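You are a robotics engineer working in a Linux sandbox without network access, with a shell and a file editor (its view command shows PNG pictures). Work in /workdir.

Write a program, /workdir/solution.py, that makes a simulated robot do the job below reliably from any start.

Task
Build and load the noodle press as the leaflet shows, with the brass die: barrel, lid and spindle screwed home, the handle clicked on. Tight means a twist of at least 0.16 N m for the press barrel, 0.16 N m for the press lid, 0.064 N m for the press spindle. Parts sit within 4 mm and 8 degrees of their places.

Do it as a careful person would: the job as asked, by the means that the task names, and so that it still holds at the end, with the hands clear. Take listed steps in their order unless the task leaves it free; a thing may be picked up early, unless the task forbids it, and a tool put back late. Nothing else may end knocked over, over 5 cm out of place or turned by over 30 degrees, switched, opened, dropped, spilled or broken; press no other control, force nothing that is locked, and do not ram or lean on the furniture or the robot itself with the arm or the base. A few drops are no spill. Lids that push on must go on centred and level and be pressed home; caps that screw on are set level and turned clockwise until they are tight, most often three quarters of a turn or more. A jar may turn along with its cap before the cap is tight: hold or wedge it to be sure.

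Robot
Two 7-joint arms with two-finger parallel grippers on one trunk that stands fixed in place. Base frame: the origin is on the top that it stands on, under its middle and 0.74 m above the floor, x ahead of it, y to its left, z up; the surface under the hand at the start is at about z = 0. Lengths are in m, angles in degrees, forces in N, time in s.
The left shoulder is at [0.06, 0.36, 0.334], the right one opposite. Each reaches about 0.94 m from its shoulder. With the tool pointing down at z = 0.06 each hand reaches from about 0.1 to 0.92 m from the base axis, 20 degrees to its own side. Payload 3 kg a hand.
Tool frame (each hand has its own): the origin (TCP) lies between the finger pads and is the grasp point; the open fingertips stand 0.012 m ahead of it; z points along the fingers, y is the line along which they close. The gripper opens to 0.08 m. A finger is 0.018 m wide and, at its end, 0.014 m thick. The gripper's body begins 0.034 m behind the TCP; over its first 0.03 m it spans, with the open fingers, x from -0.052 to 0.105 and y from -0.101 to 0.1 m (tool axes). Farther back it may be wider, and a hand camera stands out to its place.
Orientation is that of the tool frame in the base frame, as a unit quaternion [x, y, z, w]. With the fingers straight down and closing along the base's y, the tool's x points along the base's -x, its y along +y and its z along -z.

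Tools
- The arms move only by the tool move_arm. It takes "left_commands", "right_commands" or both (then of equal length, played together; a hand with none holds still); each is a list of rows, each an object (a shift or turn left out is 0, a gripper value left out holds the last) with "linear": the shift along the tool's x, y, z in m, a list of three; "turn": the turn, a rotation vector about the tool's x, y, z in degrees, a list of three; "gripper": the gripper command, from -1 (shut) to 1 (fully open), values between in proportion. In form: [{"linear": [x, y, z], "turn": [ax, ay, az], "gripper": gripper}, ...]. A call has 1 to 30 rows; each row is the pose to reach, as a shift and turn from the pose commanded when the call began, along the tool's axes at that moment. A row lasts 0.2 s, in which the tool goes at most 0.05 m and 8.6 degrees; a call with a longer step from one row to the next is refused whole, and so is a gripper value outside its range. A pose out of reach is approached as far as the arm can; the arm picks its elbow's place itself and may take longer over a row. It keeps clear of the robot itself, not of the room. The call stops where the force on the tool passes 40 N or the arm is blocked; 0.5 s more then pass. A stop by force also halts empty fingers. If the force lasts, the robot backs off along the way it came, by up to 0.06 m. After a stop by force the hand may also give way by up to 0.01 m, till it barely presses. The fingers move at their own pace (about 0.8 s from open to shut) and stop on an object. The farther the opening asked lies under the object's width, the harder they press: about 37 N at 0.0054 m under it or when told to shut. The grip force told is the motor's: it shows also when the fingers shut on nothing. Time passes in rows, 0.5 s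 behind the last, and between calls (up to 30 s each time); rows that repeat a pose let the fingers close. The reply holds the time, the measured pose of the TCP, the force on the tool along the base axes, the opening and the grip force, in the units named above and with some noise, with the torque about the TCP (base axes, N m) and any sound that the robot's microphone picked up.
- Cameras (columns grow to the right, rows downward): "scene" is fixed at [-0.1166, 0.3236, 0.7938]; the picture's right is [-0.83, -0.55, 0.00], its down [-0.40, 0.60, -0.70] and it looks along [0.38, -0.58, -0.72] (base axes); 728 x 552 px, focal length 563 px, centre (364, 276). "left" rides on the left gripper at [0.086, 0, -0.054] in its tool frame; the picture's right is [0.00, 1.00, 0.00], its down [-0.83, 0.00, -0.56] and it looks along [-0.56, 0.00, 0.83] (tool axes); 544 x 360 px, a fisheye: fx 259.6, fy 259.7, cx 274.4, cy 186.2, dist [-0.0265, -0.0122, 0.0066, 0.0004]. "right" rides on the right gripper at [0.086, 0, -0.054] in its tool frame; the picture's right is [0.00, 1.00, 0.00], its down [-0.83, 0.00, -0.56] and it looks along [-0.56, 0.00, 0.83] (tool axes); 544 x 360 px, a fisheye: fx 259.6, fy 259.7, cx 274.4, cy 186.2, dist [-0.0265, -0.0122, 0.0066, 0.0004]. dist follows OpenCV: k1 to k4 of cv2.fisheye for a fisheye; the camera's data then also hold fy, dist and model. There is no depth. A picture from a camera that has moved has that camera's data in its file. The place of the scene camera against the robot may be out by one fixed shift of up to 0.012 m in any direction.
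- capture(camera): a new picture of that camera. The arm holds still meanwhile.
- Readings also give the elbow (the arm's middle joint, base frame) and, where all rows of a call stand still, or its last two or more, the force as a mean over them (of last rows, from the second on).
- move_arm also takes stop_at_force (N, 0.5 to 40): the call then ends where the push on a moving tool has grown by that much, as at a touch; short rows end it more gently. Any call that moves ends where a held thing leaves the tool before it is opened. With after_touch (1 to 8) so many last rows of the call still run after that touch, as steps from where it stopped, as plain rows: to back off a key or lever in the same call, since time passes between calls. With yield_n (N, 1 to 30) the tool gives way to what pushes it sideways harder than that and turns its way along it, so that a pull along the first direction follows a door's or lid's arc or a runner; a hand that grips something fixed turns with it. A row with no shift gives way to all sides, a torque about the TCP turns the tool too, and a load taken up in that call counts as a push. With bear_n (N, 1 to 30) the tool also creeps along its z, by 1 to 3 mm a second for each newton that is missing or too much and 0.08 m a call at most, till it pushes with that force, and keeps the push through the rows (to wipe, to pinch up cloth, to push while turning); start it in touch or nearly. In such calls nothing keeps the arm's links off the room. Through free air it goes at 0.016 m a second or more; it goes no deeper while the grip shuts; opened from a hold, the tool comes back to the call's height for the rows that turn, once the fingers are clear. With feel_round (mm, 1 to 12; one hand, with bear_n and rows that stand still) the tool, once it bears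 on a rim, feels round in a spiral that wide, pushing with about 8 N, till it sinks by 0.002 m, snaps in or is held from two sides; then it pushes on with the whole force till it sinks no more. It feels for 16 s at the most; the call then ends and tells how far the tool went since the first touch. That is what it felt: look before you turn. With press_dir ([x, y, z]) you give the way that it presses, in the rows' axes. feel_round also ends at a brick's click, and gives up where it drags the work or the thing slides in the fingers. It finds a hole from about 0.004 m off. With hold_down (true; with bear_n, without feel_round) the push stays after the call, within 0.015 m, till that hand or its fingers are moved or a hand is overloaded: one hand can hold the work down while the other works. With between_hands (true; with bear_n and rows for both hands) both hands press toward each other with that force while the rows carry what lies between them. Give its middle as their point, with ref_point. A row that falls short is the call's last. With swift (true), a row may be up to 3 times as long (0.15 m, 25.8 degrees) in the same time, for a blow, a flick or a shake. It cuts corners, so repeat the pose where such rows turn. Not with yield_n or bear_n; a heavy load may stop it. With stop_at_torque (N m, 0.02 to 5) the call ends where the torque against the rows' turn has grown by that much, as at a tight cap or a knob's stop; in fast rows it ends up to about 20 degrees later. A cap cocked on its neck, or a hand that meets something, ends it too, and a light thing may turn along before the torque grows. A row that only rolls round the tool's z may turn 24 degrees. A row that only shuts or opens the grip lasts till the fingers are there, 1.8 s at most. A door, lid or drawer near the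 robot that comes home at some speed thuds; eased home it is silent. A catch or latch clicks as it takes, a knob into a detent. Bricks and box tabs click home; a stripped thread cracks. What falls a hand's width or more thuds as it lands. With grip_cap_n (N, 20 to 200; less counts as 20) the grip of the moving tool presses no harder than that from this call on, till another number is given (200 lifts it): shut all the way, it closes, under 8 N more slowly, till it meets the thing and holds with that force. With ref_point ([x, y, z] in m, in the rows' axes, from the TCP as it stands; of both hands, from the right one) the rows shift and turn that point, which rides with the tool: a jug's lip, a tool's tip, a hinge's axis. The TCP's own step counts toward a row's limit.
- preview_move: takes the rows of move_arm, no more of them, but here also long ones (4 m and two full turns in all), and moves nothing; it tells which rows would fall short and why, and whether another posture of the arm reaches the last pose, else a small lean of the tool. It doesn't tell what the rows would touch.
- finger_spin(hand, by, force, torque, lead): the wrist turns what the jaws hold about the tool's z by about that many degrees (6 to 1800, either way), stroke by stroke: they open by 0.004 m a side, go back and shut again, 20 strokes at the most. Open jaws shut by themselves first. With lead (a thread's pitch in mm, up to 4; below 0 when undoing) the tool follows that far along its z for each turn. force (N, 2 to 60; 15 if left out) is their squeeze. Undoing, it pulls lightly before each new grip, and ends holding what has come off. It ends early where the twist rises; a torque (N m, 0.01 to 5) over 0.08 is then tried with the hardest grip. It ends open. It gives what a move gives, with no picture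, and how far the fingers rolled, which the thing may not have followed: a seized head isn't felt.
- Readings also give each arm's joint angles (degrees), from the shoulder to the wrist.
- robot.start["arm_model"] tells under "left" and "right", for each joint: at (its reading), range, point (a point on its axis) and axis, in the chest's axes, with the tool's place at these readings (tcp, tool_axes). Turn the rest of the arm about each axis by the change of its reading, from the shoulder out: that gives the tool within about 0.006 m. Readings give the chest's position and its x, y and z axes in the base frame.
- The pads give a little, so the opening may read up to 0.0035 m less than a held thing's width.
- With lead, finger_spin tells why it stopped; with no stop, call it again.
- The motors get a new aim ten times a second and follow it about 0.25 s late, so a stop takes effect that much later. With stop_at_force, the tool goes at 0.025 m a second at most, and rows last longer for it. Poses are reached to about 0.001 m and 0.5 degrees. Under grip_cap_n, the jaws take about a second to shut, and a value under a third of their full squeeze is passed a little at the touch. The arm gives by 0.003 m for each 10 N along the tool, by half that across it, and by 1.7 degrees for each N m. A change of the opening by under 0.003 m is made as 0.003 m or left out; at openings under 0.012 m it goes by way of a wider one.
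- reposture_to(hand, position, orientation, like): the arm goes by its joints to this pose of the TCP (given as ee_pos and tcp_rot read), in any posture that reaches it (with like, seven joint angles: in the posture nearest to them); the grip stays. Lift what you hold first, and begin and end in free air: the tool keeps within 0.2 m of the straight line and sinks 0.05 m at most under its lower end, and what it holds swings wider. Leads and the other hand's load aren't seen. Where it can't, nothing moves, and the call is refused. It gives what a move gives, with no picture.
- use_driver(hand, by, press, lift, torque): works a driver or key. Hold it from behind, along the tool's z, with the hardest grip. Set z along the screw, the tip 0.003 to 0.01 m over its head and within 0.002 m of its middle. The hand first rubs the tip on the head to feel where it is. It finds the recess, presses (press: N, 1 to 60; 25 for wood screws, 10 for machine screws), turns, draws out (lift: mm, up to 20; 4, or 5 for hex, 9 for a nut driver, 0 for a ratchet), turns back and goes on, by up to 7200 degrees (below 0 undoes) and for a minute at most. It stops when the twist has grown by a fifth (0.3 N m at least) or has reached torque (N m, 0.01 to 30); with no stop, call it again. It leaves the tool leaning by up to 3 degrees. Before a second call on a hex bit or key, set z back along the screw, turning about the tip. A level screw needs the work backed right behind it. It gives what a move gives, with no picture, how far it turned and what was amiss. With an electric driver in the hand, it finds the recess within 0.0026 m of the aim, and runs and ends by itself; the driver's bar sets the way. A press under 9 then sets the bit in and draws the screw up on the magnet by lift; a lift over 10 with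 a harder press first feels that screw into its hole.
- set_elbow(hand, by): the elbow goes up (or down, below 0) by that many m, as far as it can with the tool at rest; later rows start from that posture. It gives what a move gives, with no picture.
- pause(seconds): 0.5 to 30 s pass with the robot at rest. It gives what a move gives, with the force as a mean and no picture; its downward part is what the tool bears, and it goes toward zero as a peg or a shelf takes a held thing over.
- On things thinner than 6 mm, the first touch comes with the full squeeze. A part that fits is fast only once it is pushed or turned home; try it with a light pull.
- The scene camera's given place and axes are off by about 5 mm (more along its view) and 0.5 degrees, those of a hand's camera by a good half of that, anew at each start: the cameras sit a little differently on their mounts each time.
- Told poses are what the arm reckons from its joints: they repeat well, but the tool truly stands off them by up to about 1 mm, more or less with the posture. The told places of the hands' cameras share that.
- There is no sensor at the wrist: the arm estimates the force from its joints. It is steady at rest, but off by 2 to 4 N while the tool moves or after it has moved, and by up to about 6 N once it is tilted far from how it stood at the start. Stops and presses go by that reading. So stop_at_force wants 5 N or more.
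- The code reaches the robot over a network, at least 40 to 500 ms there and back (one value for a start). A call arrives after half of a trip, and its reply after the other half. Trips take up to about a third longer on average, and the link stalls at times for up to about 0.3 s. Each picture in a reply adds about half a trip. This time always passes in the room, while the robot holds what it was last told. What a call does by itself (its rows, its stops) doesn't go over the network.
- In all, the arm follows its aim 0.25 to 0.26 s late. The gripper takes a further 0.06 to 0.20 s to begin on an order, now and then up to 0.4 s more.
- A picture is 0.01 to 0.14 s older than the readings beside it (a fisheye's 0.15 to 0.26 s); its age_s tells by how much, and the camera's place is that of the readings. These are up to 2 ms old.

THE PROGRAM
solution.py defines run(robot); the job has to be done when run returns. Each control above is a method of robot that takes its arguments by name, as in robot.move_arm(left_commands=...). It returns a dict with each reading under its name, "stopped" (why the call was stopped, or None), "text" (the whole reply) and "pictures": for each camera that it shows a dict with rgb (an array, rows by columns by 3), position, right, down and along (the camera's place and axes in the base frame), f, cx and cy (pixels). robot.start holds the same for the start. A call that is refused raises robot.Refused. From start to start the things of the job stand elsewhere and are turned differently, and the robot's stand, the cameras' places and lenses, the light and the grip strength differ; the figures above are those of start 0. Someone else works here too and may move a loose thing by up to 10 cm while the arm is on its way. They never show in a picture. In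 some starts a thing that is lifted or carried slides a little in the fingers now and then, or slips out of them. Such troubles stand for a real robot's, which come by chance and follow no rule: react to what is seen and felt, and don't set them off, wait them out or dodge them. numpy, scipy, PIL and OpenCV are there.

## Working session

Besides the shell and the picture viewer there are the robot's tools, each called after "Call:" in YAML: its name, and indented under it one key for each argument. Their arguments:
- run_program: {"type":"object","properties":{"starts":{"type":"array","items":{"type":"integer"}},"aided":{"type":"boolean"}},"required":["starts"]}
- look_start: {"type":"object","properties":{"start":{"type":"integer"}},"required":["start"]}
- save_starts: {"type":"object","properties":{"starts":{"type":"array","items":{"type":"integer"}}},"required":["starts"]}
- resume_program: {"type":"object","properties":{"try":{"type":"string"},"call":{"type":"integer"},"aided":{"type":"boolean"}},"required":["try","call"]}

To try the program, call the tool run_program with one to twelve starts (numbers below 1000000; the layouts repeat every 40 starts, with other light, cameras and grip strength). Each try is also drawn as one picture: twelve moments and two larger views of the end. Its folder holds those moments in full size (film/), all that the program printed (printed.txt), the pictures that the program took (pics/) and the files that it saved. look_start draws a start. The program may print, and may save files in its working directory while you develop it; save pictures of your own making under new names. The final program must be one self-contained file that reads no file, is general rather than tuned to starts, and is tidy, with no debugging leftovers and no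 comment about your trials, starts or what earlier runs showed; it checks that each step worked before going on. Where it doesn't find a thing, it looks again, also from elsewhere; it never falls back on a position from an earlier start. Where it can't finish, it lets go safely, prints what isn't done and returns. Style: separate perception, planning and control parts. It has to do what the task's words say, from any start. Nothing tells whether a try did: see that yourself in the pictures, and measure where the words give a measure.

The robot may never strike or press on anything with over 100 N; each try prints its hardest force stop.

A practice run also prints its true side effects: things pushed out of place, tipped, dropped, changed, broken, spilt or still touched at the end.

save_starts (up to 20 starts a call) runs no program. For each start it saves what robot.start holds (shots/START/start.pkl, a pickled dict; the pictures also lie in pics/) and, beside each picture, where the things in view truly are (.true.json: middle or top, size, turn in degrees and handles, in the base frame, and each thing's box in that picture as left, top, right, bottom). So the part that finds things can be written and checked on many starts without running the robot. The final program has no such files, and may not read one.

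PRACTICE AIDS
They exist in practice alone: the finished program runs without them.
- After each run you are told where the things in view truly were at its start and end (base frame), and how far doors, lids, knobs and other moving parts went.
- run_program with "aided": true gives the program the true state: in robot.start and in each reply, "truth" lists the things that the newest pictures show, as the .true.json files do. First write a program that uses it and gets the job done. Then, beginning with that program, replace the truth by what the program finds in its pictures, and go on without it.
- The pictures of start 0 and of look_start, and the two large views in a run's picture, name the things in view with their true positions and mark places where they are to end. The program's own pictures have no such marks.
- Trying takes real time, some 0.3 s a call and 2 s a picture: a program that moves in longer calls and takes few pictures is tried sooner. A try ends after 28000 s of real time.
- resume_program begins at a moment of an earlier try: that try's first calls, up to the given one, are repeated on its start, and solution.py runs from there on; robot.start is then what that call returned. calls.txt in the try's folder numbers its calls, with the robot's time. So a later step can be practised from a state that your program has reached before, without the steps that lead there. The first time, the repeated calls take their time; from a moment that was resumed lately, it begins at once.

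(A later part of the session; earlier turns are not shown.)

```bash
cd /workdir && cat src/e_job.py
```

```text
# =============================================================================================
# The job
# =============================================================================================

class Lookout:
    """Takes the cameras where they are needed, and keeps the scene up to date."""

    MOST_LEAN = 3.0
    SWEEPS = ((0.35, 0), (0.45, 40), (0.38, -40))

    def __init__(self, scene, planner, mover):
        self.scene, self.planner, self.mover = scene, planner, mover
        self.finder = Finder(scene)
        self.elusive = set()   # the parts that have proved hard to see

    def view_from(self, arm, pose):
        self.mover.travel(arm, pose)
        return arm.view()

    def accept(self, name, sighting):
        """Note a sighting if it is good enough."""
        if sighting.score < (KINDS[name].faintest if name in self.elusive else KINDS[name].least):
            return False
        self.scene.things[name] = sighting.pose
        clutter = self.scene.clutter
        if clutter and clutter.clearance(foot_of(name, sighting.pose)) < 0:
            self.scene.clutter = clutter.without(cones_of(name, sighting.pose))
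        return True

    def spot(self, name, chart, expected=None):
        """Look for a part on a chart, and for what it stands in.  Returns whether it was found."""
        if name in CARRIERS:
            carrier = CARRIERS[name][0]
            self.accept(carrier, self.finder.find(carrier, chart, self.scene.things.get(carrier)))
        return self.accept(name, self.finder.find(name, chart, expected))

    def sweep(self, ahead, swing):
        """Views of the whole table, half of them by each hand."""
        views = []
        for arm in self.mover.ready_first:
            own = [self.view_from(arm, frame((ahead, arm.side * y, 0.36),
                                             hand_axes((swing - 90) * arm.side, -21)))
                   for y in (-0.04, 0.14, 0.32, 0.5)]
            arm.eye.wood = wood_tone(own)
            views += own
        return views

    def survey(self):
        """Find everything on the table, and learn how each camera sits on its hand."""
        views = []
        for sweep in self.SWEEPS:
            views += self.sweep(*sweep)
            chart = Chart(views)
            if all([self.accept(name, self.finder.find(name, chart))
                    for name in KINDS if name not in self.scene.things]):
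                break
        if "stand" not in self.scene.things:
            raise Trouble("the stand is not to be seen")
        known = self.scene.fixed + self.scene.guards + self.scene.cones(KINDS)
        self.scene.clutter = Clutter(chart, known)
        self.calibrate()
        for name, pose in list(self.scene.things.items()):
            if name != "stand":
                self.accept(name, self.finder.settle(name, pose, views))

    def calibrate(self):
        neck, views = apply(self.scene.things["stand"], 0.06 * UP), []
        for arm in self.mover.ready_first:
            for swing, reach in ((-90, 0.155), (0, 0.155), (0, 0.22), (90, 0.155), (45, 0.29)):
                pose = self.planner.viewpoint(arm, neck, reach, swing - 90 * arm.side)
                if pose is not None:
                    views.append(self.view_from(arm, pose))
        self.scene.things["stand"], support = calibrate(self.scene.things["stand"], views)
        if support < 0.3:
            raise Trouble("the cameras can't make out the stand")

    def views_of(self, place, reach, lean):
        """Views of a place from two sides, by the hand that is already out if it can."""
        for arm in self.mover.ready_first:
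            poses = [self.planner.viewpoint(arm, place, reach, swing - 60 * arm.side, lean, 45)
                     for swing in (-50, 50)]
            if all(pose is not None for pose in poses):
                return [self.view_from(arm, pose) for pose in poses]
        return []

    def review(self, chart, near, sought):
        """Look again for the loose things around a place; the sought part may have pushed them."""
        for name in KINDS:
            pose = self.scene.things.get(name)
            if name in (sought, *self.scene.press) or pose is None:
                continue
            if np.linalg.norm((middle_of(name, pose) - near)[:2]) < 0.17:
                sighting = Finder(self.scene.without(sought)).find(name, chart, pose)
                if sighting.score > KINDS[name].lookalike:
                    self.accept(name, sighting)

    def search(self, name, near=None, expected=None):
        """Find a part that is not where it was thought to be, first nearby and then everywhere."""
        views = [] if near is None else self.views_of((*near[:2], 0.0), 0.35, -20)
        if views:
            chart = Chart(views, near, (0.2, 0.2))
            self.review(chart, near, name)
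            if self.spot(name, chart, expected):
                if self.scene.over_press(self.scene.things[name], 0.05):
                    self.search_beneath(name)
                return
        if near is not None and self.search_press(name) or self.search_beneath(name):
            return
        for sweep in self.SWEEPS:
            views += self.sweep(*sweep)
            if self.spot(name, Chart(views)):
                return
        self.elusive.add(name)
        raise Trouble(f"the {name} is not to be seen")

    def search_beneath(self, name):
        """Look for a part under the stand, from low down."""
        foot = self.scene.on_axis(0.0)[:3, 3]
        views = self.views_of(foot, 0.22, 15)
        return bool(views) and self.accept(
            name, self.finder.find(name, Chart(views, foot, (0.08, 0.08))))

    def search_press(self, name):
        """Look for a part on the press, in its place or caught on the rim."""
        part = PARTS[name]
        poses = [self.scene.on_axis(height, HANDLE_YAW) for height in (part.home, part.rim)]
        views = self.views_of(middle_of(name, poses[1]), 0.2, 0)
        if not views:
            return False
        best = max((self.finder.on_press(name, pose, views) for pose in poses),
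                   key=lambda sighting: sighting.score)
        if name == "dough" and best.score < 0.2 and self.finder.loaded(views[0]):
            best = Sighting(poses[0], 1.0)
        if best.score < 0.2:
            return False
        self.scene.things[name] = best.pose
        if (best.pose[2, 3] < (part.rim + part.seat) / 2 + 0.001
                and (name != "barrel" or tilt_of(best.pose) < self.MOST_LEAN)):
            self.scene.mount(name, best.pose)
        return True

    def confirm(self, arm, name):
        """Look closely for a part where it was last seen.  Returns whether it is still there; if
        not, it is searched for."""
        before, views = self.scene.things[name], [arm.view()]
        if self.scene.over_press(before):
            if self.finder.on_press(name, before, views).support > 0.25:
                return True
        seen = self.spot(name, Chart(views, middle_of(name, before), (0.12, 0.12)), before)
        now = self.scene.things[name]
        if seen and np.linalg.norm(middle_of(name, now) - middle_of(name, before)) < 0.015:
            return True
        self.search(name, middle_of(name, now), now if seen else None)
        return False

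    def askew(self, arm, name):
        """Whether the hand's camera shows a tall part leaning on its seat on the press."""
        sighting = self.finder.leaning(name, arm.view())
        return sighting.support < 0.2 or tilt_of(sighting.pose) > self.MOST_LEAN

    def at_home(self, arm, name):
        """Whether a part is all the way down in its place on the press, as the hand over it sees
        it; where that view leaves doubt, the part is looked at from two sides."""
        view = arm.view()
        if name == "dough":
            return self.finder.loaded(view)
        home = self.scene.on_axis(PARTS[name].home, heading(self.scene.things[name][:3, 0]))
        sighting = self.finder.on_press(name, home, [view])
        if sighting.support < 0.25:
            views = self.views_of(middle_of(name, home), 0.2, 0)
            sighting = self.finder.on_press(name, home, views or [view])
        return sighting.support > 0.25 and abs(sighting.pose[2, 3] - home[2, 3]) < 0.003


class Handler:
    """Picks parts up, carries them and sets them down."""

    OFFSETS = [np.zeros(3)] + [radius * level(first + angle)
                               for radius, first in ((0.0018, 0), (0.0032, 30))
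                               for angle in (0, 180, 60, 240, 120, 300)]

    def __init__(self, scene, planner, mover, lookout):
        self.scene, self.planner, self.mover, self.lookout = scene, planner, mover, lookout
        self.finder = lookout.finder

    def bring(self, name):
        """Take a part to its place on the press, by way of the table if it has to be regripped."""
        for _ in range(5):
            transfer = self.take(name)
            arm, goal = transfer.grasp.arm, transfer.goal
            if transfer.rest is None:
                self.set_in(arm, goal)
                return
            self.lay_down(arm, goal)
            self.lookout.search(name, goal[:3, 3], transfer.rest)
        raise Trouble(f"the {name} could not be turned upright")

    def take(self, name):
        """Look closely at a part and pick it up.  Returns the transfer that this begins."""
        if name not in self.scene.things:
            self.lookout.search(name)
        for _ in range(6):
            if name in self.scene.press:
                raise Trouble(f"the {name} has turned up on the press")
            transfer = self.planner.transfer(name)
            if transfer is None:
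                self.shove(name)
                continue
            if self.approach(transfer.grasp):
                self.close_on(transfer.grasp)
                return transfer
        self.lookout.elusive.add(name)
        raise Trouble(f"the {name} keeps turning up elsewhere")

    def approach(self, grasp):
        """Hover over a part and look again.  Returns whether the grasp, slightly corrected, still
        holds good."""
        arm, name, planned = grasp.arm, grasp.name, grasp.tool
        self.planner.failures.append(planned)
        self.mover.travel(arm, shifted(planned, Planner.HOVER * UP))
        if not self.lookout.confirm(arm, name):
            return False
        grasp.tool = self.scene.things[name] @ np.linalg.inv(grasp.in_hand)
        if not self.planner.allows(grasp, planned):
            self.planner.failures.pop()
            return False
        return arm.reaches([grasp.tool, shifted(grasp.tool, (Planner.HOVER + 0.02) * UP)])

    def shove(self, name):
        """Shift a part that the fingers can't get around out into the open."""
        shove = self.planner.shove(name)
        arm, tool, place = shove.arm, shove.tool, middle_of(name, self.scene.things[name])
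        back = -Planner.HOVER * tool[:3, 2]
        self.mover.travel(arm, shifted(tool, back + 0.012 * UP))
        arm.open_to(0.08)
        if not self.lookout.confirm(arm, name):
            return
        arm.open_to(Planner.SHOVE_OPENING)
        if shove.on_top:
            arm.ease(shifted(tool, 0.007 * UP))
            if arm.feel(tool[2, 3] - 0.012, 5):
                arm.wipe(shove.shift, 4 if name == "dough" else 9)
        elif arm.ease(tool):
            arm.ease(shifted(tool, shove.shift))
            arm.move(shifted(arm.aim, -0.005 * unit(shove.shift)))
        arm.move(shifted(arm.aim, back + 0.012 * UP), 0.02)
        self.lookout.search(name, place + shove.shift)

    def close_on(self, grasp):
        """Go down around a part, grip it, see that it sits between the fingers, and lift it."""
        arm, name, pose = grasp.arm, grasp.name, self.scene.things[grasp.name]
        arm.open_to(grasp.opening)
        arm.descend(grasp.tool)
        width, squeeze = grasp.width, 0.0023 + 0.0003 * len(self.planner.failures)
        if not (arm.grip_softly(width, squeeze) if name == "dough" else arm.grip(width)):
            raise Trouble(f"the fingers did not get hold of the {name}")
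        closing = grasp.tool[:3, 1]
        pose = shifted(pose, (arm.pose - grasp.tool)[:3, 3] @ closing * closing)
        tcp, square = arm.pose[:3, 3], unit(np.cross(closing, pose[:3, 2]))
        if pose[2, 2] > 0.9:   # the flat pads straighten a part that leans toward one of them
            pose = frame(tcp, turn(square, np.degrees(closing @ pose[:3, 2]))) @ frame(-tcp) @ pose
        grasp.view = arm.view()
        if name != "dough" and not self.scene.over_press(pose):
            sighting = self.finder.gripped(name, pose, grasp.view)
            if sighting.support < 0.15 or distance(sighting.pose, pose) > 0.0045:
                raise Trouble(f"the {name} does not sit between the fingers as it should")
        grasp.in_hand, arm.grasp = np.linalg.inv(arm.pose) @ pose, grasp
        arm.rise(0.04)

    def carry(self, arm, goal):
        """Take the held part to a pose.  Returns how it sits in the fingers there."""
        grasp = arm.grasp
        self.mover.travel(arm, goal @ np.linalg.inv(grasp.in_hand))
        self.planner.failures.clear()
        return self.seating(arm)

    def seating(self, arm):
        """The held part's pose in the tool's frame, allowing for how it has slid since the grip."""
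        grasp, view = arm.grasp, arm.view()
        slide = self.finder.slide(grasp.name, grasp.in_hand, grasp.view, view)
        if slide.support < 0.08:
            raise Trouble(f"the {grasp.name} has shifted too far in the fingers")
        in_hand = grasp.in_hand if alike(slide.pose, grasp.in_hand, 0.0008, 1.5) else slide.pose
        if grasp.name == "spindle":
            hanging = self.finder.hanging("spindle", arm.pose @ in_hand, view)
            if hanging.support > 0.25 and angle_between(hanging.pose, arm.pose @ in_hand) > 4.5:
                return np.linalg.inv(arm.pose) @ hanging.pose
        return in_hand

    def lay_down(self, arm, goal):
        grasp = arm.grasp
        tool = goal @ np.linalg.inv(self.carry(arm, shifted(goal, 0.04 * UP)))
        arm.move(shifted(tool, 0.01 * UP), 0.01)
        arm.feel(tool[2, 3] - (0 if grasp.name == "dough" else 0.001), 6)
        arm.release(grasp.opening, Planner.HOVER)

    def set_in(self, arm, goal):
        """Lower the held part into its place, feeling for it if it catches on the rim."""
        name, part = arm.grasp.name, PARTS[arm.grasp.name]
        depth = part.rim - part.seat
        beyond = 0 if name in ("dough", "piston") else 0.006
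        headroom = 0.02 + (STUB_SLIDE if name == "spindle" else 0)
        in_hand = self.carry(arm, shifted(goal, (depth + headroom) * UP))
        for offset in self.OFFSETS:
            seated = shifted(goal, offset) @ np.linalg.inv(in_hand)
            above = shifted(seated, (depth + 0.004) * UP)
            arm.move_exactly(above)
            arm.feel(seated[2, 3] - beyond, part.push)
            if name == "spindle":
                entered = self.start_thread(arm, above, in_hand)
            else:
                inside = seated[2, 3] + min(depth - 0.002, 0.006)
                if arm.pose[2, 3] > inside and name != "dough" and not offset.any():
                    if arm.feel_round(part.push):
                        inside = seated[2, 3] + 0.007
                entered = arm.pose[2, 3] < inside
            if entered or arm.caught(above[2, 3] + 0.012):
                self.scene.mount(name, goal)
                arm.release(arm.grasp.width + 0.012, 0.05)
                return
            in_hand = self.seating(arm)
        raise Trouble(f"the {name} does not go into its place")

    def start_thread(self, arm, above, in_hand):
        """Turn the spindle by hand, and try with a light pull whether its thread has caught."""
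        arm.orbit((arm.pose @ in_hand)[:3, 3], STARTING_TURN, 5)
        if arm.tug():
            return True
        arm.rise(0.015)
        self.mover.travel(arm, shifted(above, 0.012 * UP))
        return False

    def let_go(self, arm):
        """Put down whatever the hand holds, by feel, and lift the hand clear."""
        grasp = arm.grasp
        if grasp and arm.holds() and not (arm.caught(arm.aim[2, 3] + 0.02)
                                          and self.scene.over_press(arm.pose @ grasp.in_hand)):
            goal, beyond = self.scene.things[grasp.name], 0.0
            if grasp.name == "spindle":
                way = self.planner.way_down(grasp)
                goal, beyond, self.scene.things[grasp.name] = way.goal, 0.02, way.rest
            tool = goal @ np.linalg.inv(grasp.in_hand)
            self.mover.travel(arm, shifted(tool, 0.04 * UP))
            arm.feel(tool[2, 3] - beyond, 6, step=0.003)
        arm.open_to(arm.gap + 0.016)
        arm.back_off(np.clip(0.36 - arm.aim[2, 3], 0, Planner.HOVER))


class Job:
    """Builds the press, part by part, and checks every step."""

    ATTEMPTS = 9

    def __init__(self, robot):
        self.link = Link(robot)
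        self.arms = [Arm(self.link, name) for name in ("left", "right")]
        self.scene = Scene([arm.kinematics.shoulder for arm in self.arms])
        self.planner = Planner(self.scene, self.arms)
        self.mover = Mover(self.planner, self.arms)
        self.lookout = Lookout(self.scene, self.planner, self.mover)
        self.handler = Handler(self.scene, self.planner, self.mover, self.lookout)

    def run(self):
        missing = list(PARTS)
        try:
            for arm in self.arms:
                arm.open_to(0.08)
                arm.rise(max(0.36 - arm.aim[2, 3], 0))
            self.lookout.survey()
            while missing:
                self.fit(missing[0])
                del missing[0]
        except Exception as trouble:   # whatever it is, the hands have to come clear
            print(f"Stopped, as {trouble}.")
        self.withdraw()
        print(f"Not fitted: {', '.join(missing)}." if missing else "The press is built and loaded.")

    def withdraw(self):
        for arm in self.arms:
            try:
                if not arm.parked:
                    self.handler.let_go(arm)
                    self.mover.park(arm)
            except Trouble as trouble:
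                print(f"The {arm.name} arm stays where it is, as {trouble}.")

    def fit(self, name):
        for attempt in range(self.ATTEMPTS):
            try:
                if attempt:
                    self.recover(name)
                if name not in self.scene.press:
                    self.handler.bring(name)
                self.secure(name)
                return
            except Trouble as trouble:
                print(f"Trying again, as {trouble}.")
        raise Trouble(f"the {name} could not be fitted")

    def recover(self, name):
        """Free the hand, and find out where the part is now."""
        arm = self.mover.ready_first[0]
        lost_at = arm.pose if arm.grasp and not arm.holds() else None
        if not arm.parked:
            self.handler.let_go(arm)
        last = self.scene.things.get(name) if lost_at is None else lost_at
        if name in self.scene.press:
            self.scene.press.remove(name)
        if last is not None and self.scene.over_press(last) and self.lookout.search_press(name):
            return
        self.lookout.search(name, None if last is None else last[:3, 3])

    def secure(self, name):
        """Make a part that has been set in fast, and see that it is home."""
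        if PARTS[name].pitch:
            self.screw_home(name)
        elif name == "handle":
            self.click_on()
        elif name == "die":
            self.tamp(name)
        if not self.lookout.at_home(self.look_down_on(name), name):
            if PARTS[name].pitch:
                self.unscrew(name)
            elif name == "piston":
                self.tamp(name)
            raise Trouble(f"the {name} is not all the way home")
        self.scene.things[name][2, 3] = PARTS[name].home

    def look_down_on(self, name):
        """An arm whose camera is over a part on the press."""
        arm = self.mover.ready_first[0]
        if not self.scene.over_press(arm.aim) or tilt_of(arm.aim) < 140:
            arm, tool = self.planner.from_above(name, self.mover.ready_first)
            self.mover.travel(arm, shifted(tool, 0.05 * UP))
        return arm

    def reach_around(self, name):
        """Put a hand's open fingers around a part that sits on the press.  Returns the arm."""
        arm, tool = self.planner.from_above(name, self.mover.ready_first)
        self.mover.travel(arm, shifted(tool, 0.05 * UP))
        if name == "barrel" and self.lookout.askew(arm, name):
            raise Trouble("the barrel stands askew on the stand")
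        arm.open_to(PARTS[name].width + 0.028)
        arm.descend(tool)
        return arm

    def tamp(self, name):
        """Push a part that may stick in its seat down with the fingertips."""
        part = PARTS[name]
        arm, tool = self.planner.from_above(name, self.mover.ready_first)
        self.mover.travel(arm, shifted(tool, 0.05 * UP))
        arm.open_to(Planner.SHOVE_OPENING)
        down = part.seat + KINDS[name].height + FINGERTIP
        arm.feel(down - 0.003 * (name == "die"), part.push)
        if name == "die" and arm.pose[2, 3] > down + 0.0018:
            arm.feel_round(part.push)
        proud = arm.pose[2, 3] > down + 0.0018
        arm.rise(0.03)
        arm.open_to(part.width + 0.012)
        if proud:
            raise Trouble(f"the {name} stands proud of its seat")

    def leave(self, arm, name):
        arm.release(PARTS[name].width + 0.016, 0.05)

    def screw_home(self, name):
        part, arm = PARTS[name], self.reach_around(name)
        tight = any(arm.spin(0.43 * part.thread, part.pitch, part.torque) for _ in range(3))
        self.leave(arm, name)
        if not tight:
            raise Trouble(f"the {name} does not get tight")

    def unscrew(self, name):
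        """Back a part off that has jammed on its thread, and leave it level on its seat."""
        part, arm = PARTS[name], self.reach_around(name)
        arm.spin(-part.thread, -part.pitch, 2 * part.torque)
        arm.feel(arm.aim[2, 3] - 0.006, part.push)
        self.leave(arm, name)

    def click_on(self):
        """Turn the handle crosswise, press it down, and try it with a light pull."""
        part, pose = PARTS["handle"], self.scene.things["handle"]
        arm = self.reach_around("handle")
        if not arm.grip(part.width):
            raise Trouble("the fingers did not get hold of the handle")
        sighting = self.lookout.finder.on_press("handle", pose, [arm.view()])
        bar = (sighting.pose if sighting.support > 0.25 else pose)[:3, 0]
        swing = wrap(HANDLE_YAW - heading(bar), 180)
        arm.move(frame(arm.aim[:3, 3], turn(UP, swing) @ arm.aim[:3, :3]))
        pose[:3, :3] = turn(UP, HANDLE_YAW)
        start = arm.aim
        arm.feel(start[2, 3] - 0.02, 32)
        arm.move(shifted(start, (arm.pose[2, 3] - start[2, 3]) * UP))
        fast = arm.tug()
        self.leave(arm, "handle")
        if not fast:
            raise Trouble("the handle did not click on")


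def run(robot):
    Job(robot).run()
```

```bash
cd /workdir && grep -n -i "torque" src/*.py
```

```text
src/c_plan.py:202:    torque: float = 0.0
src/d_control.py:250:    def spin(self, degrees, pitch, torque):
src/d_control.py:255:                               lead=pitch, torque=torque)
src/d_control.py:257:        return "torque asked for" in (reply["stopped"] or "")
src/e_job.py:469:        tight = any(arm.spin(0.43 * part.thread, part.pitch, part.torque) for _ in range(3))
src/e_job.py:477:        arm.spin(-part.thread, -part.pitch, 2 * part.torque)
```

```bash
cd /workdir && sed -n 185,225p src/c_plan.py; cat src/d_control.py
```

```text
        local = apply(np.linalg.inv(tools), points)
        return np.min([np.linalg.norm(np.maximum(np.abs(local - middle) - half, 0), axis=-1)
                       for middle, half in PALM], axis=(0, 2), initial=0.2)


@dataclass(frozen=True)
class Part:
    """How a part is held and where it goes.  The last heights are those of its underside."""
    width: float        # between the fingers
    bare: float         # the length of its lower end that the fingers leave free
    middles: tuple      # where along its axis it may be taken when it lies on its side
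    wobble: float       # the tilt from which it still settles upright on the table
    rim: float          # where it would catch on the rim of what takes it
    seat: float         # where the hand lets go of it
    home: float         # where it ends
    push: float         # the force with which it is set in
    pitch: float = 0.0  # of its thread, in millimetres
    torque: float = 0.0

    @property
    def thread(self):
        """The turn that takes it from its seat home."""
        return 360 * 1000 * (self.seat - self.home) / self.pitch


PARTS = {
    "die": Part(0.044, 0.006, (0.007,), 35, 0.072, 0.067, 0.067, 10),
    "barrel": Part(0.051, 0.063, (0.074, 0.058, 0.042), 8, 0.081, 0.068, 0.062, 7, 3, 0.4),
    "dough": Part(0.040, 0.046, (0.042, 0.030), 4, 0.154, 0.110, 0.081, 6),
    "piston": Part(0.044, 0.011, (0.013,), 25, 0.154, 0.144, 0.141, 10),
    "lid": Part(0.058, 0.008, (0.015,), 25, 0.154, 0.149, 0.143, 7, 3, 0.4),
    "spindle": Part(0.020, 0.068, (0.079,), 0, 0.180, 0.179, 0.167, 6, 4, 0.2),
    "handle": Part(0.026, 0.004, (), 42, 0.267, 0.254, 0.253, 14),
}
HANDLE_YAW = 90.0
GRIP_WIDTH = 0.02    # of the handle's grips, by which it is taken where its hub can't be
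STARTING_TURN = 150
STUB_SLIDE = 0.027   # how much lower the spindle hangs by its stub than by its hexagon


@dataclass


# =============================================================================================
# Control
# =============================================================================================

class Link:
    """The robot, with its latest readings."""

    def __init__(self, robot):
        self.robot = robot
        self.readings = dict(robot.start)

    def call(self, tool, **arguments):
        try:
            reply = getattr(self.robot, tool)(**arguments)
        except self.robot.Refused as refusal:
            raise Trouble(f"{tool} was refused: {refusal}") from None
        if "left_ee_pos" in reply:
            self.readings = reply
        return reply


def eased(steps):
    """Fractions of a way that takes `steps` full steps, with shorter ones at both ends."""
    count = int(np.ceil(steps)) + 2
    speeds = np.minimum(1.0, (np.minimum(np.arange(count), np.arange(count)[::-1]) + 1) / 3)
    return np.cumsum(speeds) / speeds.sum()


def straight_path(start, goal, step=0.04, turn_step=7.5):
    swing = Rotation.from_matrix(start[:3, :3].T @ goal[:3, :3]).as_rotvec(degrees=True)
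    steps = max(distance(start, goal) / step, np.linalg.norm(swing) / turn_step)
    return [frame((1 - t) * start[:3, 3] + t * goal[:3, 3], start[:3, :3] @ turn(swing, t))
            for t in eased(steps)]


class Arm:
    """One arm with its hand and camera.  Keeps track of the pose that it was last told to hold."""

    ROWS_PER_CALL = 30
    PARKED = np.array([0.0, -30.0, -90.0, 110.0, -30.0, 70.0, -45.0])

    def __init__(self, link, name):
        self.link, self.name = link, name
        self.kinematics = Kinematics(link.robot.start, name)
        self.side = self.kinematics.side
        self.eye = Eye()
        self.grasp = None
        self.aim = self.pose
        self.parked = False

    def reading(self, key):
        return self.link.readings[f"{self.name}_{key}"]

    @property
    def pose(self):
        axes = Rotation.from_quat(self.reading("tcp_rot")).as_matrix()
        return frame(self.reading("ee_pos"), axes)

    @property
    def joints(self):
        return np.array(self.reading("joint angles"))

    @property
    def gap(self):
        return self.reading("finger_gap")

    def holds(self):
        """Whether the fingers press on something; a light squeeze may not show in every reading."""
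        for _ in range(3):
            if self.gap > 0.008 and self.reading("finger_force") > 0.5:
                return True
            self.link.call("pause", seconds=0.5)
        return False

    def check_hold(self):
        grasp = self.grasp
        if grasp and not self.holds():
            raise Trouble(f"the {grasp.name} slipped out of the fingers")
        if grasp and grasp.name == "spindle" and self.gap < 0.015 and not grasp.dangles:
            grasp.dangles, grasp.in_hand = True, grasp.in_hand @ frame(-STUB_SLIDE * UP)
            raise Trouble("the spindle has slid down between the fingers")

    def rows(self, poses):
        steps = np.linalg.inv(self.aim) @ np.asarray(poses)
        turns = Rotation.from_matrix(steps[:, :3, :3]).as_rotvec(degrees=True)
        for before, rotation in zip(turns, turns[1:]):
            if np.linalg.norm(rotation - before) > 180:   # carry on past half a turn
                rotation -= 360 * unit(rotation)
        return [{"linear": step[:3, 3].tolist(), "turn": rotation.tolist()}
                for step, rotation in zip(steps, turns)]

    def send(self, rows, **options):
        return self.link.call("move_arm", **{f"{self.name}_commands": rows}, **options)

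    def reaches(self, poses):
        """Whether the robot itself expects to get along these poses."""
        picks = np.unique(np.linspace(0, len(poses) - 1, self.ROWS_PER_CALL).round().astype(int))
        rows = self.rows(np.asarray(poses)[picks])
        return "fall short" not in self.link.call(
            "preview_move", **{f"{self.name}_commands": rows})["text"]

    def follow(self, poses, **options):
        """Go along the poses, one a row.  Returns why the arm stopped early, or None."""
        while len(poses):
            batch, poses = poses[:self.ROWS_PER_CALL], poses[self.ROWS_PER_CALL:]
            reply = self.send(self.rows(batch), **options)
            stopped, self.aim = reply["stopped"], np.array(batch[-1])
            if "out of reach" in reply["text"] and not alike(self.aim, self.pose, 0.003, 2):
                stopped = stopped or "the arm fell short"
            if stopped:
                self.aim = self.pose
            self.check_hold()
            if stopped and "left the tool" in stopped:
                nearest = np.argmin([distance(pose, self.aim) + angle_between(pose, self.aim) / 200
                                     for pose in batch])
                poses = [*batch[nearest:], *poses]
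            elif stopped:
                return stopped
        return None

    def glide(self, poses):
        """Go along the poses through free air, and come to rest."""
        stopped = self.follow([*poses, *poses[-1:]])
        if stopped:
            raise Trouble(f"the {self.name} arm did not get through: {stopped}")

    def move(self, goal, step=0.04):
        self.glide(straight_path(self.aim, goal, step))

    def move_exactly(self, goal):
        for _ in range(3):
            self.move(goal, 0.02)
            if alike(goal, self.pose, 0.0007, 0.7):
                return
            self.aim = self.pose

    def rise(self, height):
        self.move(shifted(self.aim, height * UP), 0.02)

    def caught(self, height):
        """Rise by feel to this height.  Returns whether something held the hand back."""
        return self.feel(height, 15, step=0.004)

    def back_off(self, height):
        """Rise by up to this height.  Returns whether the arm got there."""
        return not self.follow(straight_path(self.aim, shifted(self.aim, height * UP), 0.02))

    def feel(self, height, force, step=0.001):
        """Go up or down to this height, unless the force grows first.  Returns whether it did."""
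        start, way = self.aim, height - self.aim[2, 3]
        shares = np.linspace(0, 1, int(abs(way) / step) + 2)[1:]
        stopped = self.follow([shifted(start, share * way * UP) for share in (*shares, 1)],
                              stop_at_force=force)
        if stopped and "row's line" in stopped:
            self.aim = shifted(start, (self.pose[2, 3] - start[2, 3]) * UP)
        return bool(stopped)

    def tug(self):
        """Whether what the fingers hold stays where it is under a light pull."""
        start, height = self.aim, self.pose[2, 3]
        fast = self.feel(start[2, 3] + 0.006, 7) or self.pose[2, 3] < height + 0.002
        self.move(start)
        return fast

    def ease(self, goal):
        """Go slowly to a pose, unless something firm stops it.  Returns whether it got there."""
        return not self.follow(straight_path(self.aim, goal, 0.005), stop_at_force=12)

    def descend(self, goal):
        """Come straight down to a pose from just above, with the fingers open."""
        self.move_exactly(shifted(goal, 0.045 * UP))
        if self.feel(goal[2, 3], 12, step=0.005):
            raise Trouble(f"the {self.name} hand met something on its way down")
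        self.move_exactly(goal)

    def reposture(self, joints):
        goal = self.kinematics.tools([joints])[0]
        self.link.call("reposture_to", hand=self.name, position=goal[:3, 3].tolist(),
                       orientation=Rotation.from_matrix(goal[:3, :3]).as_quat().tolist(),
                       like=joints.tolist())
        self.aim = self.pose
        self.check_hold()

    def raise_elbow(self):
        self.link.call("set_elbow", hand=self.name, by=0.2)
        self.aim = self.pose

    def swing(self, first, last):
        """The tool's poses as the arm swings from one posture to another, gently at both ends."""
        tools = self.kinematics.tools(np.linspace(first, last, 12))
        steps = 11 * max(max(distance(a, b) / 0.045, angle_between(a, b) / 7.5)
                         for a, b in zip(tools, tools[1:]))
        return self.kinematics.tools(first + np.append(0, eased(steps))[:, None] * (last - first))

    def open_to(self, opening):
        self.grasp = None
        self.send([{"gripper": float(np.clip(opening / 0.04 - 1, -1, 1))}])

    def release(self, opening, height):
        """Open and rise; if one finger is under the part, draw back from it first."""
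        self.open_to(opening)
        if abs(self.aim[2, 1]) > 0.1:
            self.move(self.aim @ frame(-0.03 * UP), 0.01)
        self.rise(height)

    def grip(self, width):
        self.open_to(0.0)
        return self.holds() and abs(self.gap - width) < 0.0045

    def grip_softly(self, width, squeeze):
        """Take hold of something that dents, asking for no more than this squeeze.

        Jaws that touch a thing close a little farther than asked, which is hold enough.  So they
        are asked for ever so slightly less each time, until that happens.
        """
        for opening in np.arange(width - 0.001, width - squeeze, -0.00025):
            self.open_to(width + 0.006)
            self.open_to(opening)
            if 0.0007 < opening - self.gap < 0.0028 and self.gap < width - 0.002:
                self.open_to(self.gap)
                if self.holds():
                    return True
        self.open_to(width + 0.006)
        return False

    def orbit(self, point, degrees, force):
        """Turn clockwise about the vertical through a point, pushing down all the while."""
        down = -self.aim[2, :3]
        rows = [{"turn": (angle * down).tolist()} for angle in np.linspace(0, degrees, 30)[1:]]
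        self.send(rows, ref_point=apply(np.linalg.inv(self.aim), point).tolist(),
                  bear_n=force, press_dir=down.tolist())
        self.aim = self.pose
        self.check_hold()

    def feel_round(self, force):
        """Push down and feel round in a spiral.  Returns whether that found a seat."""
        reply = self.send([{}], bear_n=force, feel_round=4, press_dir=(-self.aim[2, :3]).tolist())
        self.aim = self.pose
        self.check_hold()
        return "held from two sides" in (reply["stopped"] or "")

    def wipe(self, shift, force):
        """Shift the tool sideways, pushing down all the while."""
        rows = self.rows([shifted(self.aim, share * shift) for share in eased(20)])
        self.send(rows, bear_n=force, press_dir=(-self.aim[2, :3]).tolist())
        self.aim = self.pose

    def spin(self, degrees, pitch, torque):
        """Screw what is between the fingers, and raise the elbow, which sags with every stroke.
        Returns whether it went tight."""
        self.grasp = None
        reply = self.link.call("finger_spin", hand=self.name, by=round(degrees), force=20,
                               lead=pitch, torque=torque)
        self.raise_elbow()
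        return "torque asked for" in (reply["stopped"] or "")

    def view(self):
        picture = self.link.call("capture", camera=self.name)["pictures"][self.name]
        return View(picture, self.eye, self.pose, self.gap)


class Mover:
    """Takes one hand at a time along planned routes, with the other arm folded out of the way."""

    SAFE_HEIGHT = 0.34
    SLANTS = (0.0, 0.6, 1.5)

    def __init__(self, planner, arms):
        self.planner, self.arms = planner, arms

    @property
    def ready_first(self):
        """The arms, the one that is already out first."""
        return sorted(self.arms, key=lambda arm: arm.parked)

    @staticmethod
    def home(arm):
        return frame((0.42, 0.44 * arm.side, 0.36), hand_axes(0))

    def travel(self, arm, goal):
        for other in self.arms:
            if other is not arm:
                self.park(other)
        if arm.parked:
            arm.reposture(arm.kinematics.posture(self.home(arm)))
            arm.parked = False
        self.drive(arm, goal)

    def drive(self, arm, goal):
        """Go to a pose; where there is no direct way, by a change of posture high in the open."""
        if self.cross(arm, goal):
            return
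        if not self.cross(arm, self.planner.staging(arm, arm.aim)):
            self.climb(arm)
        arm.reposture(arm.kinematics.posture(self.planner.staging(arm, goal)))
        if not self.cross(arm, goal):
            self.planner.barred[arm].append(goal)
            raise Trouble(f"there is no free way for the {arm.name} arm")

    def ways(self, arm, goal):
        """Yields free ways to a pose, the most direct first, each in two legs: across, and down."""
        if alike(arm.aim, goal, 0.015, 10):
            yield [], straight_path(arm.aim, goal)
        for first in range(len(self.SLANTS)):
            postures = self.planner.route(arm, goal, self.SLANTS[first:])
            if postures is not None:
                swing = arm.swing(*postures)
                across = [*straight_path(arm.aim, swing[0]), *swing[1:]]
                yield across, straight_path(swing[-1], goal)

    def cross(self, arm, goal):
        """Go to a pose by a free way that the arm can follow.  Returns whether there is one."""
        for across, down in self.ways(arm, goal):
            if arm.reaches(across + down):
                if self.planner.elbow_room(arm, arm.kinematics.posture(goal)[None]) < 0.04:
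                    arm.glide(across)
                    arm.raise_elbow()
                    arm.glide(down)
                else:
                    arm.glide(across + down)
                return True
        return False

    def climb(self, arm):
        """Feel a way up from a tight spot: straight, along the fingers, or slanting toward home."""
        for way in [UP, UP, -arm.aim[:3, 2], unit((self.home(arm) - arm.aim)[:3, 3])] * 2:
            if arm.aim[2, 3] < self.SAFE_HEIGHT:
                arm.follow(straight_path(arm.aim, shifted(arm.aim, 0.1 * way), 0.02),
                           stop_at_force=15)
        if arm.aim[2, 3] < self.SAFE_HEIGHT - 0.1:
            raise Trouble(f"the {arm.name} arm does not get clear")

    def park(self, arm):
        if not arm.parked:
            self.drive(arm, self.home(arm))
            arm.reposture(arm.PARKED)
            arm.parked = True
```

```bash
cd /workdir && cat dev/tr.sh; for r in 090 091 092; do for d in runs/${r}_start*; do f=$(ls $d/trace.txt 2>/dev/null); [ -n "$f" ] && grep -n -i -E "40 N|passed|too high|overload" $f | head -3 | sed "s|^|$d: |" | cut -c1-260; done; done
```

```text
#!/bin/sh
# tr.sh 030:1 [from] [to]
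cut -c1-${W:-170} /workdir/runs/$(echo $1 | sed 's/:/_start/')/trace.txt | grep -v reposture | awk -v a=${2:-0} -v b=${3:-99999} '$1>=a && $1<=b'
runs/090_start214: 22: 327.5    move_arm stopped in row 16 (left hand): the force on the tool passed its limit at 40  
runs/090_start215: 15: 237.2    move_arm stopped in row 6 (right hand): the force on the tool passed its limit at 40  
runs/090_start221: 15: 263.4    move_arm stopped in row 18 (right hand): the force on the tool passed its limit at 4  
runs/091_start226: 7: 205.6    move_arm stopped in row 12 (right hand): the force on the tool passed its limit at 4  
runs/091_start227: 8: 212.0    move_arm stopped in row 1 (left hand): the force on the tool passed its limit at 40 N (the readings are from after the stop); the commanded pose is now the measured one  
```

```bash
cd /workdir && ls dev; cat dev/sum.sh; W=150 dev/sum.sh 091 | head -60
```

```text
base0.py
c1.py
c2.py
c3.py
c4.py
collect1.py
crop.py
ed.py
env.py
final_090.py
fit0.py
h1.py
h2.py
h3.py
h4.py
h5.py
kin.py
lay.py
lib.py
logs.py
mk.sh
o1.py
o2.py
o3.py
o4.py
o5.py
o6.py
p1.py
p2.py
p3.py
p4.py
p5.py
p6.py
q1.py
q10.py
q11.py
q12.py
q13.py
q14.py
q15.py
q16.py
q17.py
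q2.py
q3.py
q4.py
q5.py
q6.py
q7.py
q8.py
q9.py
r1.py
r10.py
r11.py
r11.sh
r2.py
r3.py
r4.py
r5.py
r6.py
r7.py
r8.py
r9.py
reg.py
resume.json
rig.py
s1.py
s2.py
s3.py
s4.py
s5.py
s6.py
s7.py
sheet.py
show.py
soft_sum.py
st1.py
st2.py
sum.sh
t1.py
t2.py
t3.py
t4.py
t5.py
tr.sh
trace.py
u1.py
u2.py
u3.py
vt.py
x_drop.py
x_look.py
x_loop.py
x_near.py
x_pics.py
x_probe.py
x_resume.py
x_short.py
x_soft.py
x_soft2.py
x_soft3.py
x_soft4.py
x_soft5.py
#!/bin/sh
# sum.sh 041 : troubles and oddities of all starts of a run
for d in /workdir/runs/$1_start*; do echo "== $(basename $d) $(tail -1 $d/trace.txt | cut -c1-7)"; cut -c1-${W:-150} $d/trace.txt | awk '
/FIT/{if(n>1)print "   ("name": "n" set-in tries)"; name=$3; n=0}
/ feel .* part z/{if(name!="spindle")n++}
/ orbit /{n++}
/TROUBLE|CLIMB|RECOVER|NONE| shove |no cross|REFUSED|table \[|False err|thud|crack|left the tool/{print}
/ slide /{if($4<0.15 || $8>2.5)print}
END{if(n>1)print "   ("name": "n" set-in tries)"}'; done
== 091_start224  948.7 
 238.2  plan barrel NONE
 238.2  shove barrel right push [335.8, 95.1, 37.9] [27.4, 59.0, 0.0] lean 20 swing 0 cpu 10.7
== 091_start225  859.4 
== 091_start226  934.6 
== 091_start227  916.1 
== 091_start228  808.3 
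== 091_start229  925.4 
 234.0  plan barrel left table [0.342, -0.022, 0.03] tilt 93 lean 5->5 open 0.058 cost 4.8 cpu 3.1
   (barrel: 2 set-in tries)
== 091_start230  854.7 
== 091_start231  846.2 
== 091_start232  822.1 
== 091_start233  847.1 
 185.8  plan barrel NONE
 185.8  shove barrel left top [245.2, -62.5, 70.8] [-36.0, -54.1, 0.0] lean 0 swing 90 cpu 11.0
   (spindle: 2 set-in tries)
== 091_start234  794.5 
== 091_start235  795.2 
```

```bash
cd /workdir && for s in 090:214 090:215 090:221 091:226 091:227; do echo "== $s"; f=runs/$(echo $s | sed 's/:/_start/')/trace.txt; grep -v reposture $f | grep -B4 -A5 "passed its limit" | cut -c1-190; done
```

```text
== 090:214
 286.2  plan barrel left press lean 15->78 open 0.069 cost 1.8 cpu 1.1
 294.6  see 27 barrel 0.39 True err [-0.8, -1.5, 0.7] tilt 93/93
 308.1  gripped 28 0.36/1.00 moved [-0.1, -0.0, -0.0] 0.0 deg err [-0.4, -2.6, 0.7] tilt 93/93 gap 0.0499 
 318.5  slide 29 0.68 [0.0, 0.0, 0.0] 0.0 deg err [-0.1, 0.6, 2.0] tilt 0/1 (before err [-0.0, 0.6, 2.1] tilt 0/1)
 327.5    move_arm stopped in row 16 (left hand): the force on the tool passed its limit at 40  
 327.5   feel True to 0.1199 at [309.7, -210.1, 128.4] part z 0.0705 [0.2, 4.3, -1.6]
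 337.5  leaning 30 0.59 0.3 deg err [-0.7, -1.5, -1.2] tilt 0/0
 368.6    finger_spin   310.0
 370.3    elbow [15.0, 45.0, 58.0, 108.0, -47.0, 55.0, -155.0] -> [41.0, 30.0, 26.0, 111.0, -18.0, 44.0, -172.0]
 370.3   spin left False [310.4, -209.8, 141.3]
== 090:215
 206.9  plan barrel NONE
 206.9  shove barrel right top [347.0, 149.1, 70.8] [44.9, 47.0, 0.0] lean 0 swing -0 cpu 12.8
 225.4  see 22 barrel 0.34 True err [0.4, 1.7, 0.7] tilt 93/93
 235.6   feel True to 0.0588 at [347.5, 149.3, 63.9]  [0.7, -1.1, 0.5]
 237.2    move_arm stopped in row 6 (right hand): the force on the tool passed its limit at 40  
 237.2   wipe [354.2, 155.7, 63.3] [-2.1, -0.3, 1.1]
 248.9  see 24 barrel 0.36 True err [0.1, 0.8, 0.7] tilt 93/93
 248.9  plan barrel NONE
 248.9  shove barrel left push [258.1, 119.2, 37.9] [33.5, 10.1, 0.0] lean 20 swing -90 cpu 10.2
 278.2  see 25 barrel 0.36 True err [-0.6, 1.4, 0.7] tilt 93/93
== 090:221
 226.7  plan barrel right press lean 15->78 open 0.069 cost 2.2 cpu 0.6
 232.4  see 22 barrel 0.33 True err [0.4, 0.1, 0.7] tilt 93/93
 246.4  gripped 23 0.32/1.00 moved [-1.2, 0.0, 0.3] 0.0 deg err [1.0, 1.3, 0.7] tilt 93/93 gap 0.0500 
 257.0  slide 24 0.54 [-0.2, 0.0, 0.3] 0.2 deg err [0.5, 0.1, -1.1] tilt 0/1 (before err [0.5, 0.1, -0.8] tilt 0/1)
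 263.4    move_arm stopped in row 18 (right hand): the force on the tool passed its limit at 4  
 263.4   feel True to 0.1039 at [309.5, 141.1, 109.6] part z 0.0677 [0.7, -4.9, 2.1]
 275.8  leaning 25 0.48 0.7 deg err [0.5, 1.9, -2.4] tilt 1/0
 303.2    finger_spin   310.0
 304.3    elbow [50.0, 19.0, 14.0, 126.0, -8.0, 36.0, 94.0] -> [50.0, 19.0, 14.0, 126.0, -8.0, 36.0, 94.0]
 304.3   spin right False [310.4, 140.0, 140.4]
== 091:226
 158.4  plan die right press lean 15->15 open 0.062 cost 2.5 cpu 0.6
 181.9  see 18 die 0.77 True err [-0.2, -0.5, 0.0] tilt 0/0
 193.7  gripped 19 0.64/1.00 moved [-0.2, 0.0, 0.0] 0.0 deg err [0.0, -0.1, 0.0] tilt 0/0 gap 0.0430 
 200.3  slide 20 0.67 [-0.2, 0.0, 0.1] 0.1 deg err [-0.2, 0.2, -1.0] tilt 0/0 (before err [-0.2, -0.0, -0.9] tilt 0/0)
 205.6    move_arm stopped in row 12 (right hand): the force on the tool passed its limit at 4  
 205.6   feel True to 0.0815 at [310.0, 139.4, 87.5] part z 0.0670 [0.4, 1.1, 1.0]
 225.2   feel False to 0.0900 at [310.1, 139.6, 93.4]  [-1.6, -2.0, 7.2]
 228.5  on_press 21 0.81/0.93 moved [0.0, 0.0, 0.0] 0.0 deg err [0.4, -0.4, -0.0] tilt 0/0 gap 0.0559 
 228.5 FIT barrel
 228.5  plan barrel left press lean 15->78 open 0.069 cost 2.3 cpu 1.8
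== 091:227
 179.5  see 18 die 0.73 True err [2.2, 0.5, 0.0] tilt 0/0
 193.2  gripped 19 0.61/1.00 moved [0.5, 0.0, 0.0] 0.0 deg err [1.7, 0.6, 0.0] tilt 0/0 gap 0.0429 
 200.6  slide 20 0.48 [-0.8, 0.0, 0.7] 0.6 deg err [0.7, 0.4, -0.5] tilt 0/0 (before err [0.9, 1.1, 0.2] tilt 0/0)
 209.9   feel True to 0.0795 at [311.4, -158.8, 88.5] part z 0.0707 [-1.0, 1.7, 0.0]
 212.0    move_arm stopped in row 1 (left hand): the force on the tool passed its limit at 40 N (the readings are from after the stop); the commanded pose is now the measured one  
 212.0   round [-1.0, 0.4, -3.4] [310.4, -158.4, 85.1] part z 0.0673 [0.3, 2.7, -0.8]
 231.2   feel False to 0.0900 at [311.9, -160.1, 93.6]  [-2.2, -0.5, 5.1]
 234.8  on_press 21 0.73/0.97 moved [-0.0, 0.0, 0.2] 0.0 deg err [1.5, 0.3, -0.2] tilt 0/0 gap 0.0562 
 234.8 FIT barrel
 234.8  plan barrel left press lean 0->93 open 0.069 cost 2.2 cpu 0.6
```

```bash
cd /workdir && cat dev/trace.py | head -150; cat dev/mk.sh
```

```text
# ---- development trace (not part of the final program) ----
import pickle, time, functools, traceback
_NAMES={'brass vermicelli die':'die','rice dough roll':'dough','press piston':'piston','press barrel':'barrel','press lid':'lid','press spindle':'spindle','press handle':'handle','dough saucer':'saucer','spindle block':'block'}
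_LOG=[]; _TRUE={}; _OUT=open('trace.txt','w'); _J={}
def _t(*a):
    print('%6.1f'%(_J['job'].link.readings['time_s'] if 'job' in _J else 0),*a,file=_OUT,flush=True)
def _r(v,k=1000,n=1): return np.round(np.asarray(v,float)*k,n).tolist()
def _err(name,pose):
    t=_TRUE.get(name)
    if t is None: return '(not in view)'
    return 'err %s tilt %.0f/%s'%(_r(middle_of(name,pose)-t['centre']),tilt_of(pose),t['tilt'])+(' yaw %.0f/%s'%(heading(pose[:3,0]),t['yaw']) if name in('handle','spindle') else '')
_call=Link.call
def _call2(self,tool,**kw):
    q0=self.readings.get(kw.get('hand','')+'_joint angles'); t0=self.readings['time_s']
    try: r=_call(self,tool,**kw)
    except Trouble as e:
        _t('   REFUSED',str(e)[:150],_r(q0 or [],1,0),_r(kw.get('like',[]),1,0),_r(kw.get('position',[]),1,2)); raise
    if tool=='capture':
        _TRUE.clear()
        for t in r.get('truth') or []:
            if t['name'] in _NAMES: _TRUE[_NAMES[t['name']]]=t
        a=next(a for a in _J['job'].arms if a.name==kw['camera']); p=dict(r['pictures'][a.name]); rgb=p.pop('rgb')
        st=[f.name for f in traceback.extract_stack() if f.name in('sweep','calibrate','search','search_press','confirm','close_on','seating','at_home','askew','click_on')]
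        _LOG.append(dict(tag=(st[-1] if st else '?')+' '+_J.get('name',''),arm=a.name,pic=p,png=cv2.imencode('.png',rgb)[1],truth=r.get('truth'),tool=a.pose,gap=a.gap,joints=a.joints,
                         mount=a.eye.mount.copy(),wood=a.eye.wood.copy(),things={k:v.copy() for k,v in _J['job'].scene.things.items()},mounted=list(_J['job'].scene.press),in_hand=a.grasp and a.grasp.in_hand.copy(),t=self.readings['time_s']))
    elif r.get('stopped') and kw.get('stop_at_force')==12:
        a=next(a for a in _J['job'].arms if a.name+'_commands' in kw); _t('   TOUCH',r['stopped'][:150],_r(a.pose[:3,3]),_r(a.reading('force'),1),_r(a.reading('moment'),1,2),_r(a.joints,1,0))
    elif (r.get('stopped') and 'as was asked' not in r['stopped']) or r.get('heard') or tool=='finger_spin':
        _t('  ',tool,(r.get('stopped') or '')[:(200 if 'feel_round' in kw else 75)],r.get('heard') or '',r.get('fingers rolled',''))
    elif tool=='set_elbow': _t('   elbow',_r(q0,1,0),'->',_r(r[kw['hand']+'_joint angles'],1,0))
    elif tool=='reposture_to': _t('   reposture',kw['hand'],_r(kw['position'],1,2),'from',_r(q0,1,0),'to',_r(kw['like'],1,0),'got',_r(r[kw['hand']+'_joint angles'],1,0),'%.1fs'%(r['time_s']-t0)) if abs(kw['position'][1])<.9 and abs(q0[2]+90)+abs(q0[1]+30)>3 else None
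    elif tool=='preview_move' and 'fall short' in r['text']: _t('   preview',r['text'][:330].replace('\n',' '))
    return r
Link.call=_call2
def _wrap(cls,fn,before=None,after=None):
    f=getattr(cls,fn)
    def g(self,*a,**k):
        if before: before(self,*a,**k)
        t0=time.process_time(); r=f(self,*a,**k); _J['cpu']=time.process_time()-t0
        if after: after(self,r,*a,**k)
        return r
    setattr(cls,fn,g)
_wrap(Job,'fit',lambda s,n:(_J.update(name=n),_t('FIT',n)))
_wrap(Job,'recover',lambda s,n:_t('RECOVER',n,_r(min(s.arms,key=lambda a:a.parked).pose[:3,3],1,3)))
_wrap(Lookout,'accept',None,lambda s,r,n,x:_t(' see',len(_LOG)-1,n,'%.2f'%x.score,r,_err(n,x.pose)) if _J.get('name') or not r else None)
_wrap(Lookout,'calibrate',None,lambda s,r:_t(' press',_r(s.scene.things['stand'][:3,3]),*[_r(a.eye.mount[:3,3]) for a in s.mover.arms]))
_wrap(Planner,'transfer',None,lambda s,r,n:_t(' plan',n,'NONE') if r is None else _t(' plan',n,r.grasp.arm.name,'press' if r.rest is None else 'table %s tilt %.0f'%(_r(r.goal[:3,3],1,3),tilt_of(r.goal)),'lean %.0f->%.0f'%(180-tilt_of(r.grasp.tool),180-tilt_of(r.goal@np.linalg.inv(r.grasp.in_hand))),'open %.3f cost %.1f cpu %.1f'%(r.grasp.opening,r.grasp.cost,_J['cpu'])))
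def _fit(tag):
    def f(s,r,n,pose,v):
        v=v[0] if isinstance(v,list) else v
        d=np.linalg.inv(v.tool)
        _t(' '+tag,len(_LOG)-1,'%.2f/%.2f'%(r.support,r.fill),'moved',_r((d@r.pose-d@pose)[:3,3]),'%.1f deg'%angle_between(pose,r.pose),_err(n,r.pose),'gap %.4f'%v.gap,'(before %s)'%_err(n,pose) if tag=='hanging' else '')
    return f
_wrap(Finder,'leaning',None,lambda s,r,n,v:_t(' leaning',len(_LOG)-1,'%.2f'%r.support,'%.1f deg'%tilt_of(r.pose),_err(n,r.pose)))
for _n in('gripped','hanging','on_press'): _wrap(Finder,_n,None,_fit(_n))
_wrap(Finder,'slide',None,lambda s,r,n,h,a,b:_t(' slide',len(_LOG)-1,'%.2f'%r.support,_r((r.pose-h)[:3,3]),'%.1f deg'%angle_between(r.pose,h),_err(n,b.tool@r.pose),'(before %s)'%_err(n,b.tool@h)))
_wrap(Finder,'loaded',None,lambda s,r,v:_t(' loaded',r))
_wrap(Planner,'shove',None,lambda s,r,n:_t(' shove',n,r.arm.name,'top' if r.on_top else 'push',_r(r.tool[:3,3]),_r(r.shift),'lean %.0f swing %.0f cpu %.1f'%(180-tilt_of(r.tool),heading(np.cross(r.tool[:3,1],UP))-heading(r.shift),_J['cpu'])))
_wrap(Arm,'feel_round',lambda s,f:_J.update(p0=s.pose[:3,3]),lambda s,r,*a:_t('  round',_r(s.pose[:3,3]-_J['p0']),_r(s.pose[:3,3]),'part z %.4f'%(s.pose@s.grasp.in_hand)[2,3] if s.grasp else '',_r(s.reading('force'),1)))
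_wrap(Mover,'cross',None,lambda s,r,a,g:None if r else _t('  no cross',a.name,_r(a.aim[:3,3],1,2),_r(a.joints,1,0),'->',_r(g[:3,3],1,2),_r(a.kinematics.posture(g),1,0)))
_wrap(Mover,'climb',lambda s,a:_t('  CLIMB',a.name,_r(a.aim[:3,3],1,2)))
_wrap(Arm,'wipe',None,lambda s,r,*a:_t('  wipe',_r(s.pose[:3,3]),_r(s.reading('force'),1)))
_wrap(Arm,'feel',None,lambda s,r,h,f,**k:_t('  feel',r,'to %.4f at'%h,_r(s.pose[:3,3]),'part z %.4f'%(s.pose@s.grasp.in_hand)[2,3] if s.grasp else '',_r(s.reading('force'),1)) if r or f!=12 else None)
_wrap(Arm,'grip_softly',None,lambda s,r,w,q:_t('  soft',s.gap,s.reading('finger_force'),r,q))
_wrap(Arm,'grip',None,lambda s,r,w:_t('  grip',r,s.gap,s.reading('finger_force'),_r(s.pose[:3,3]),_r(s.reading('force'),1)) if not r else None)
_wrap(Arm,'orbit',None,lambda s,r,*a:_t('  orbit',_r((s.pose@s.grasp.in_hand)[:3,3]),_r(s.reading('force'),1)))
_wrap(Arm,'spin',None,lambda s,r,*a:_t('  spin',s.name,r,_r(s.pose[:3,3])))
_Tr=Trouble.__init__
Trouble.__init__=lambda s,m:(_Tr(s,m),_t('TROUBLE',m[:140]))[0]
def run(robot):
    _J['job']=Job(robot)
    try: _J['job'].run()
    finally:
        _t('END'); pickle.dump(_LOG,open('log.pkl','wb'))
#!/bin/sh
cd /workdir; cat src/*.py dev/trace.py $1 > solution.py; python3 -c "import solution"
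```

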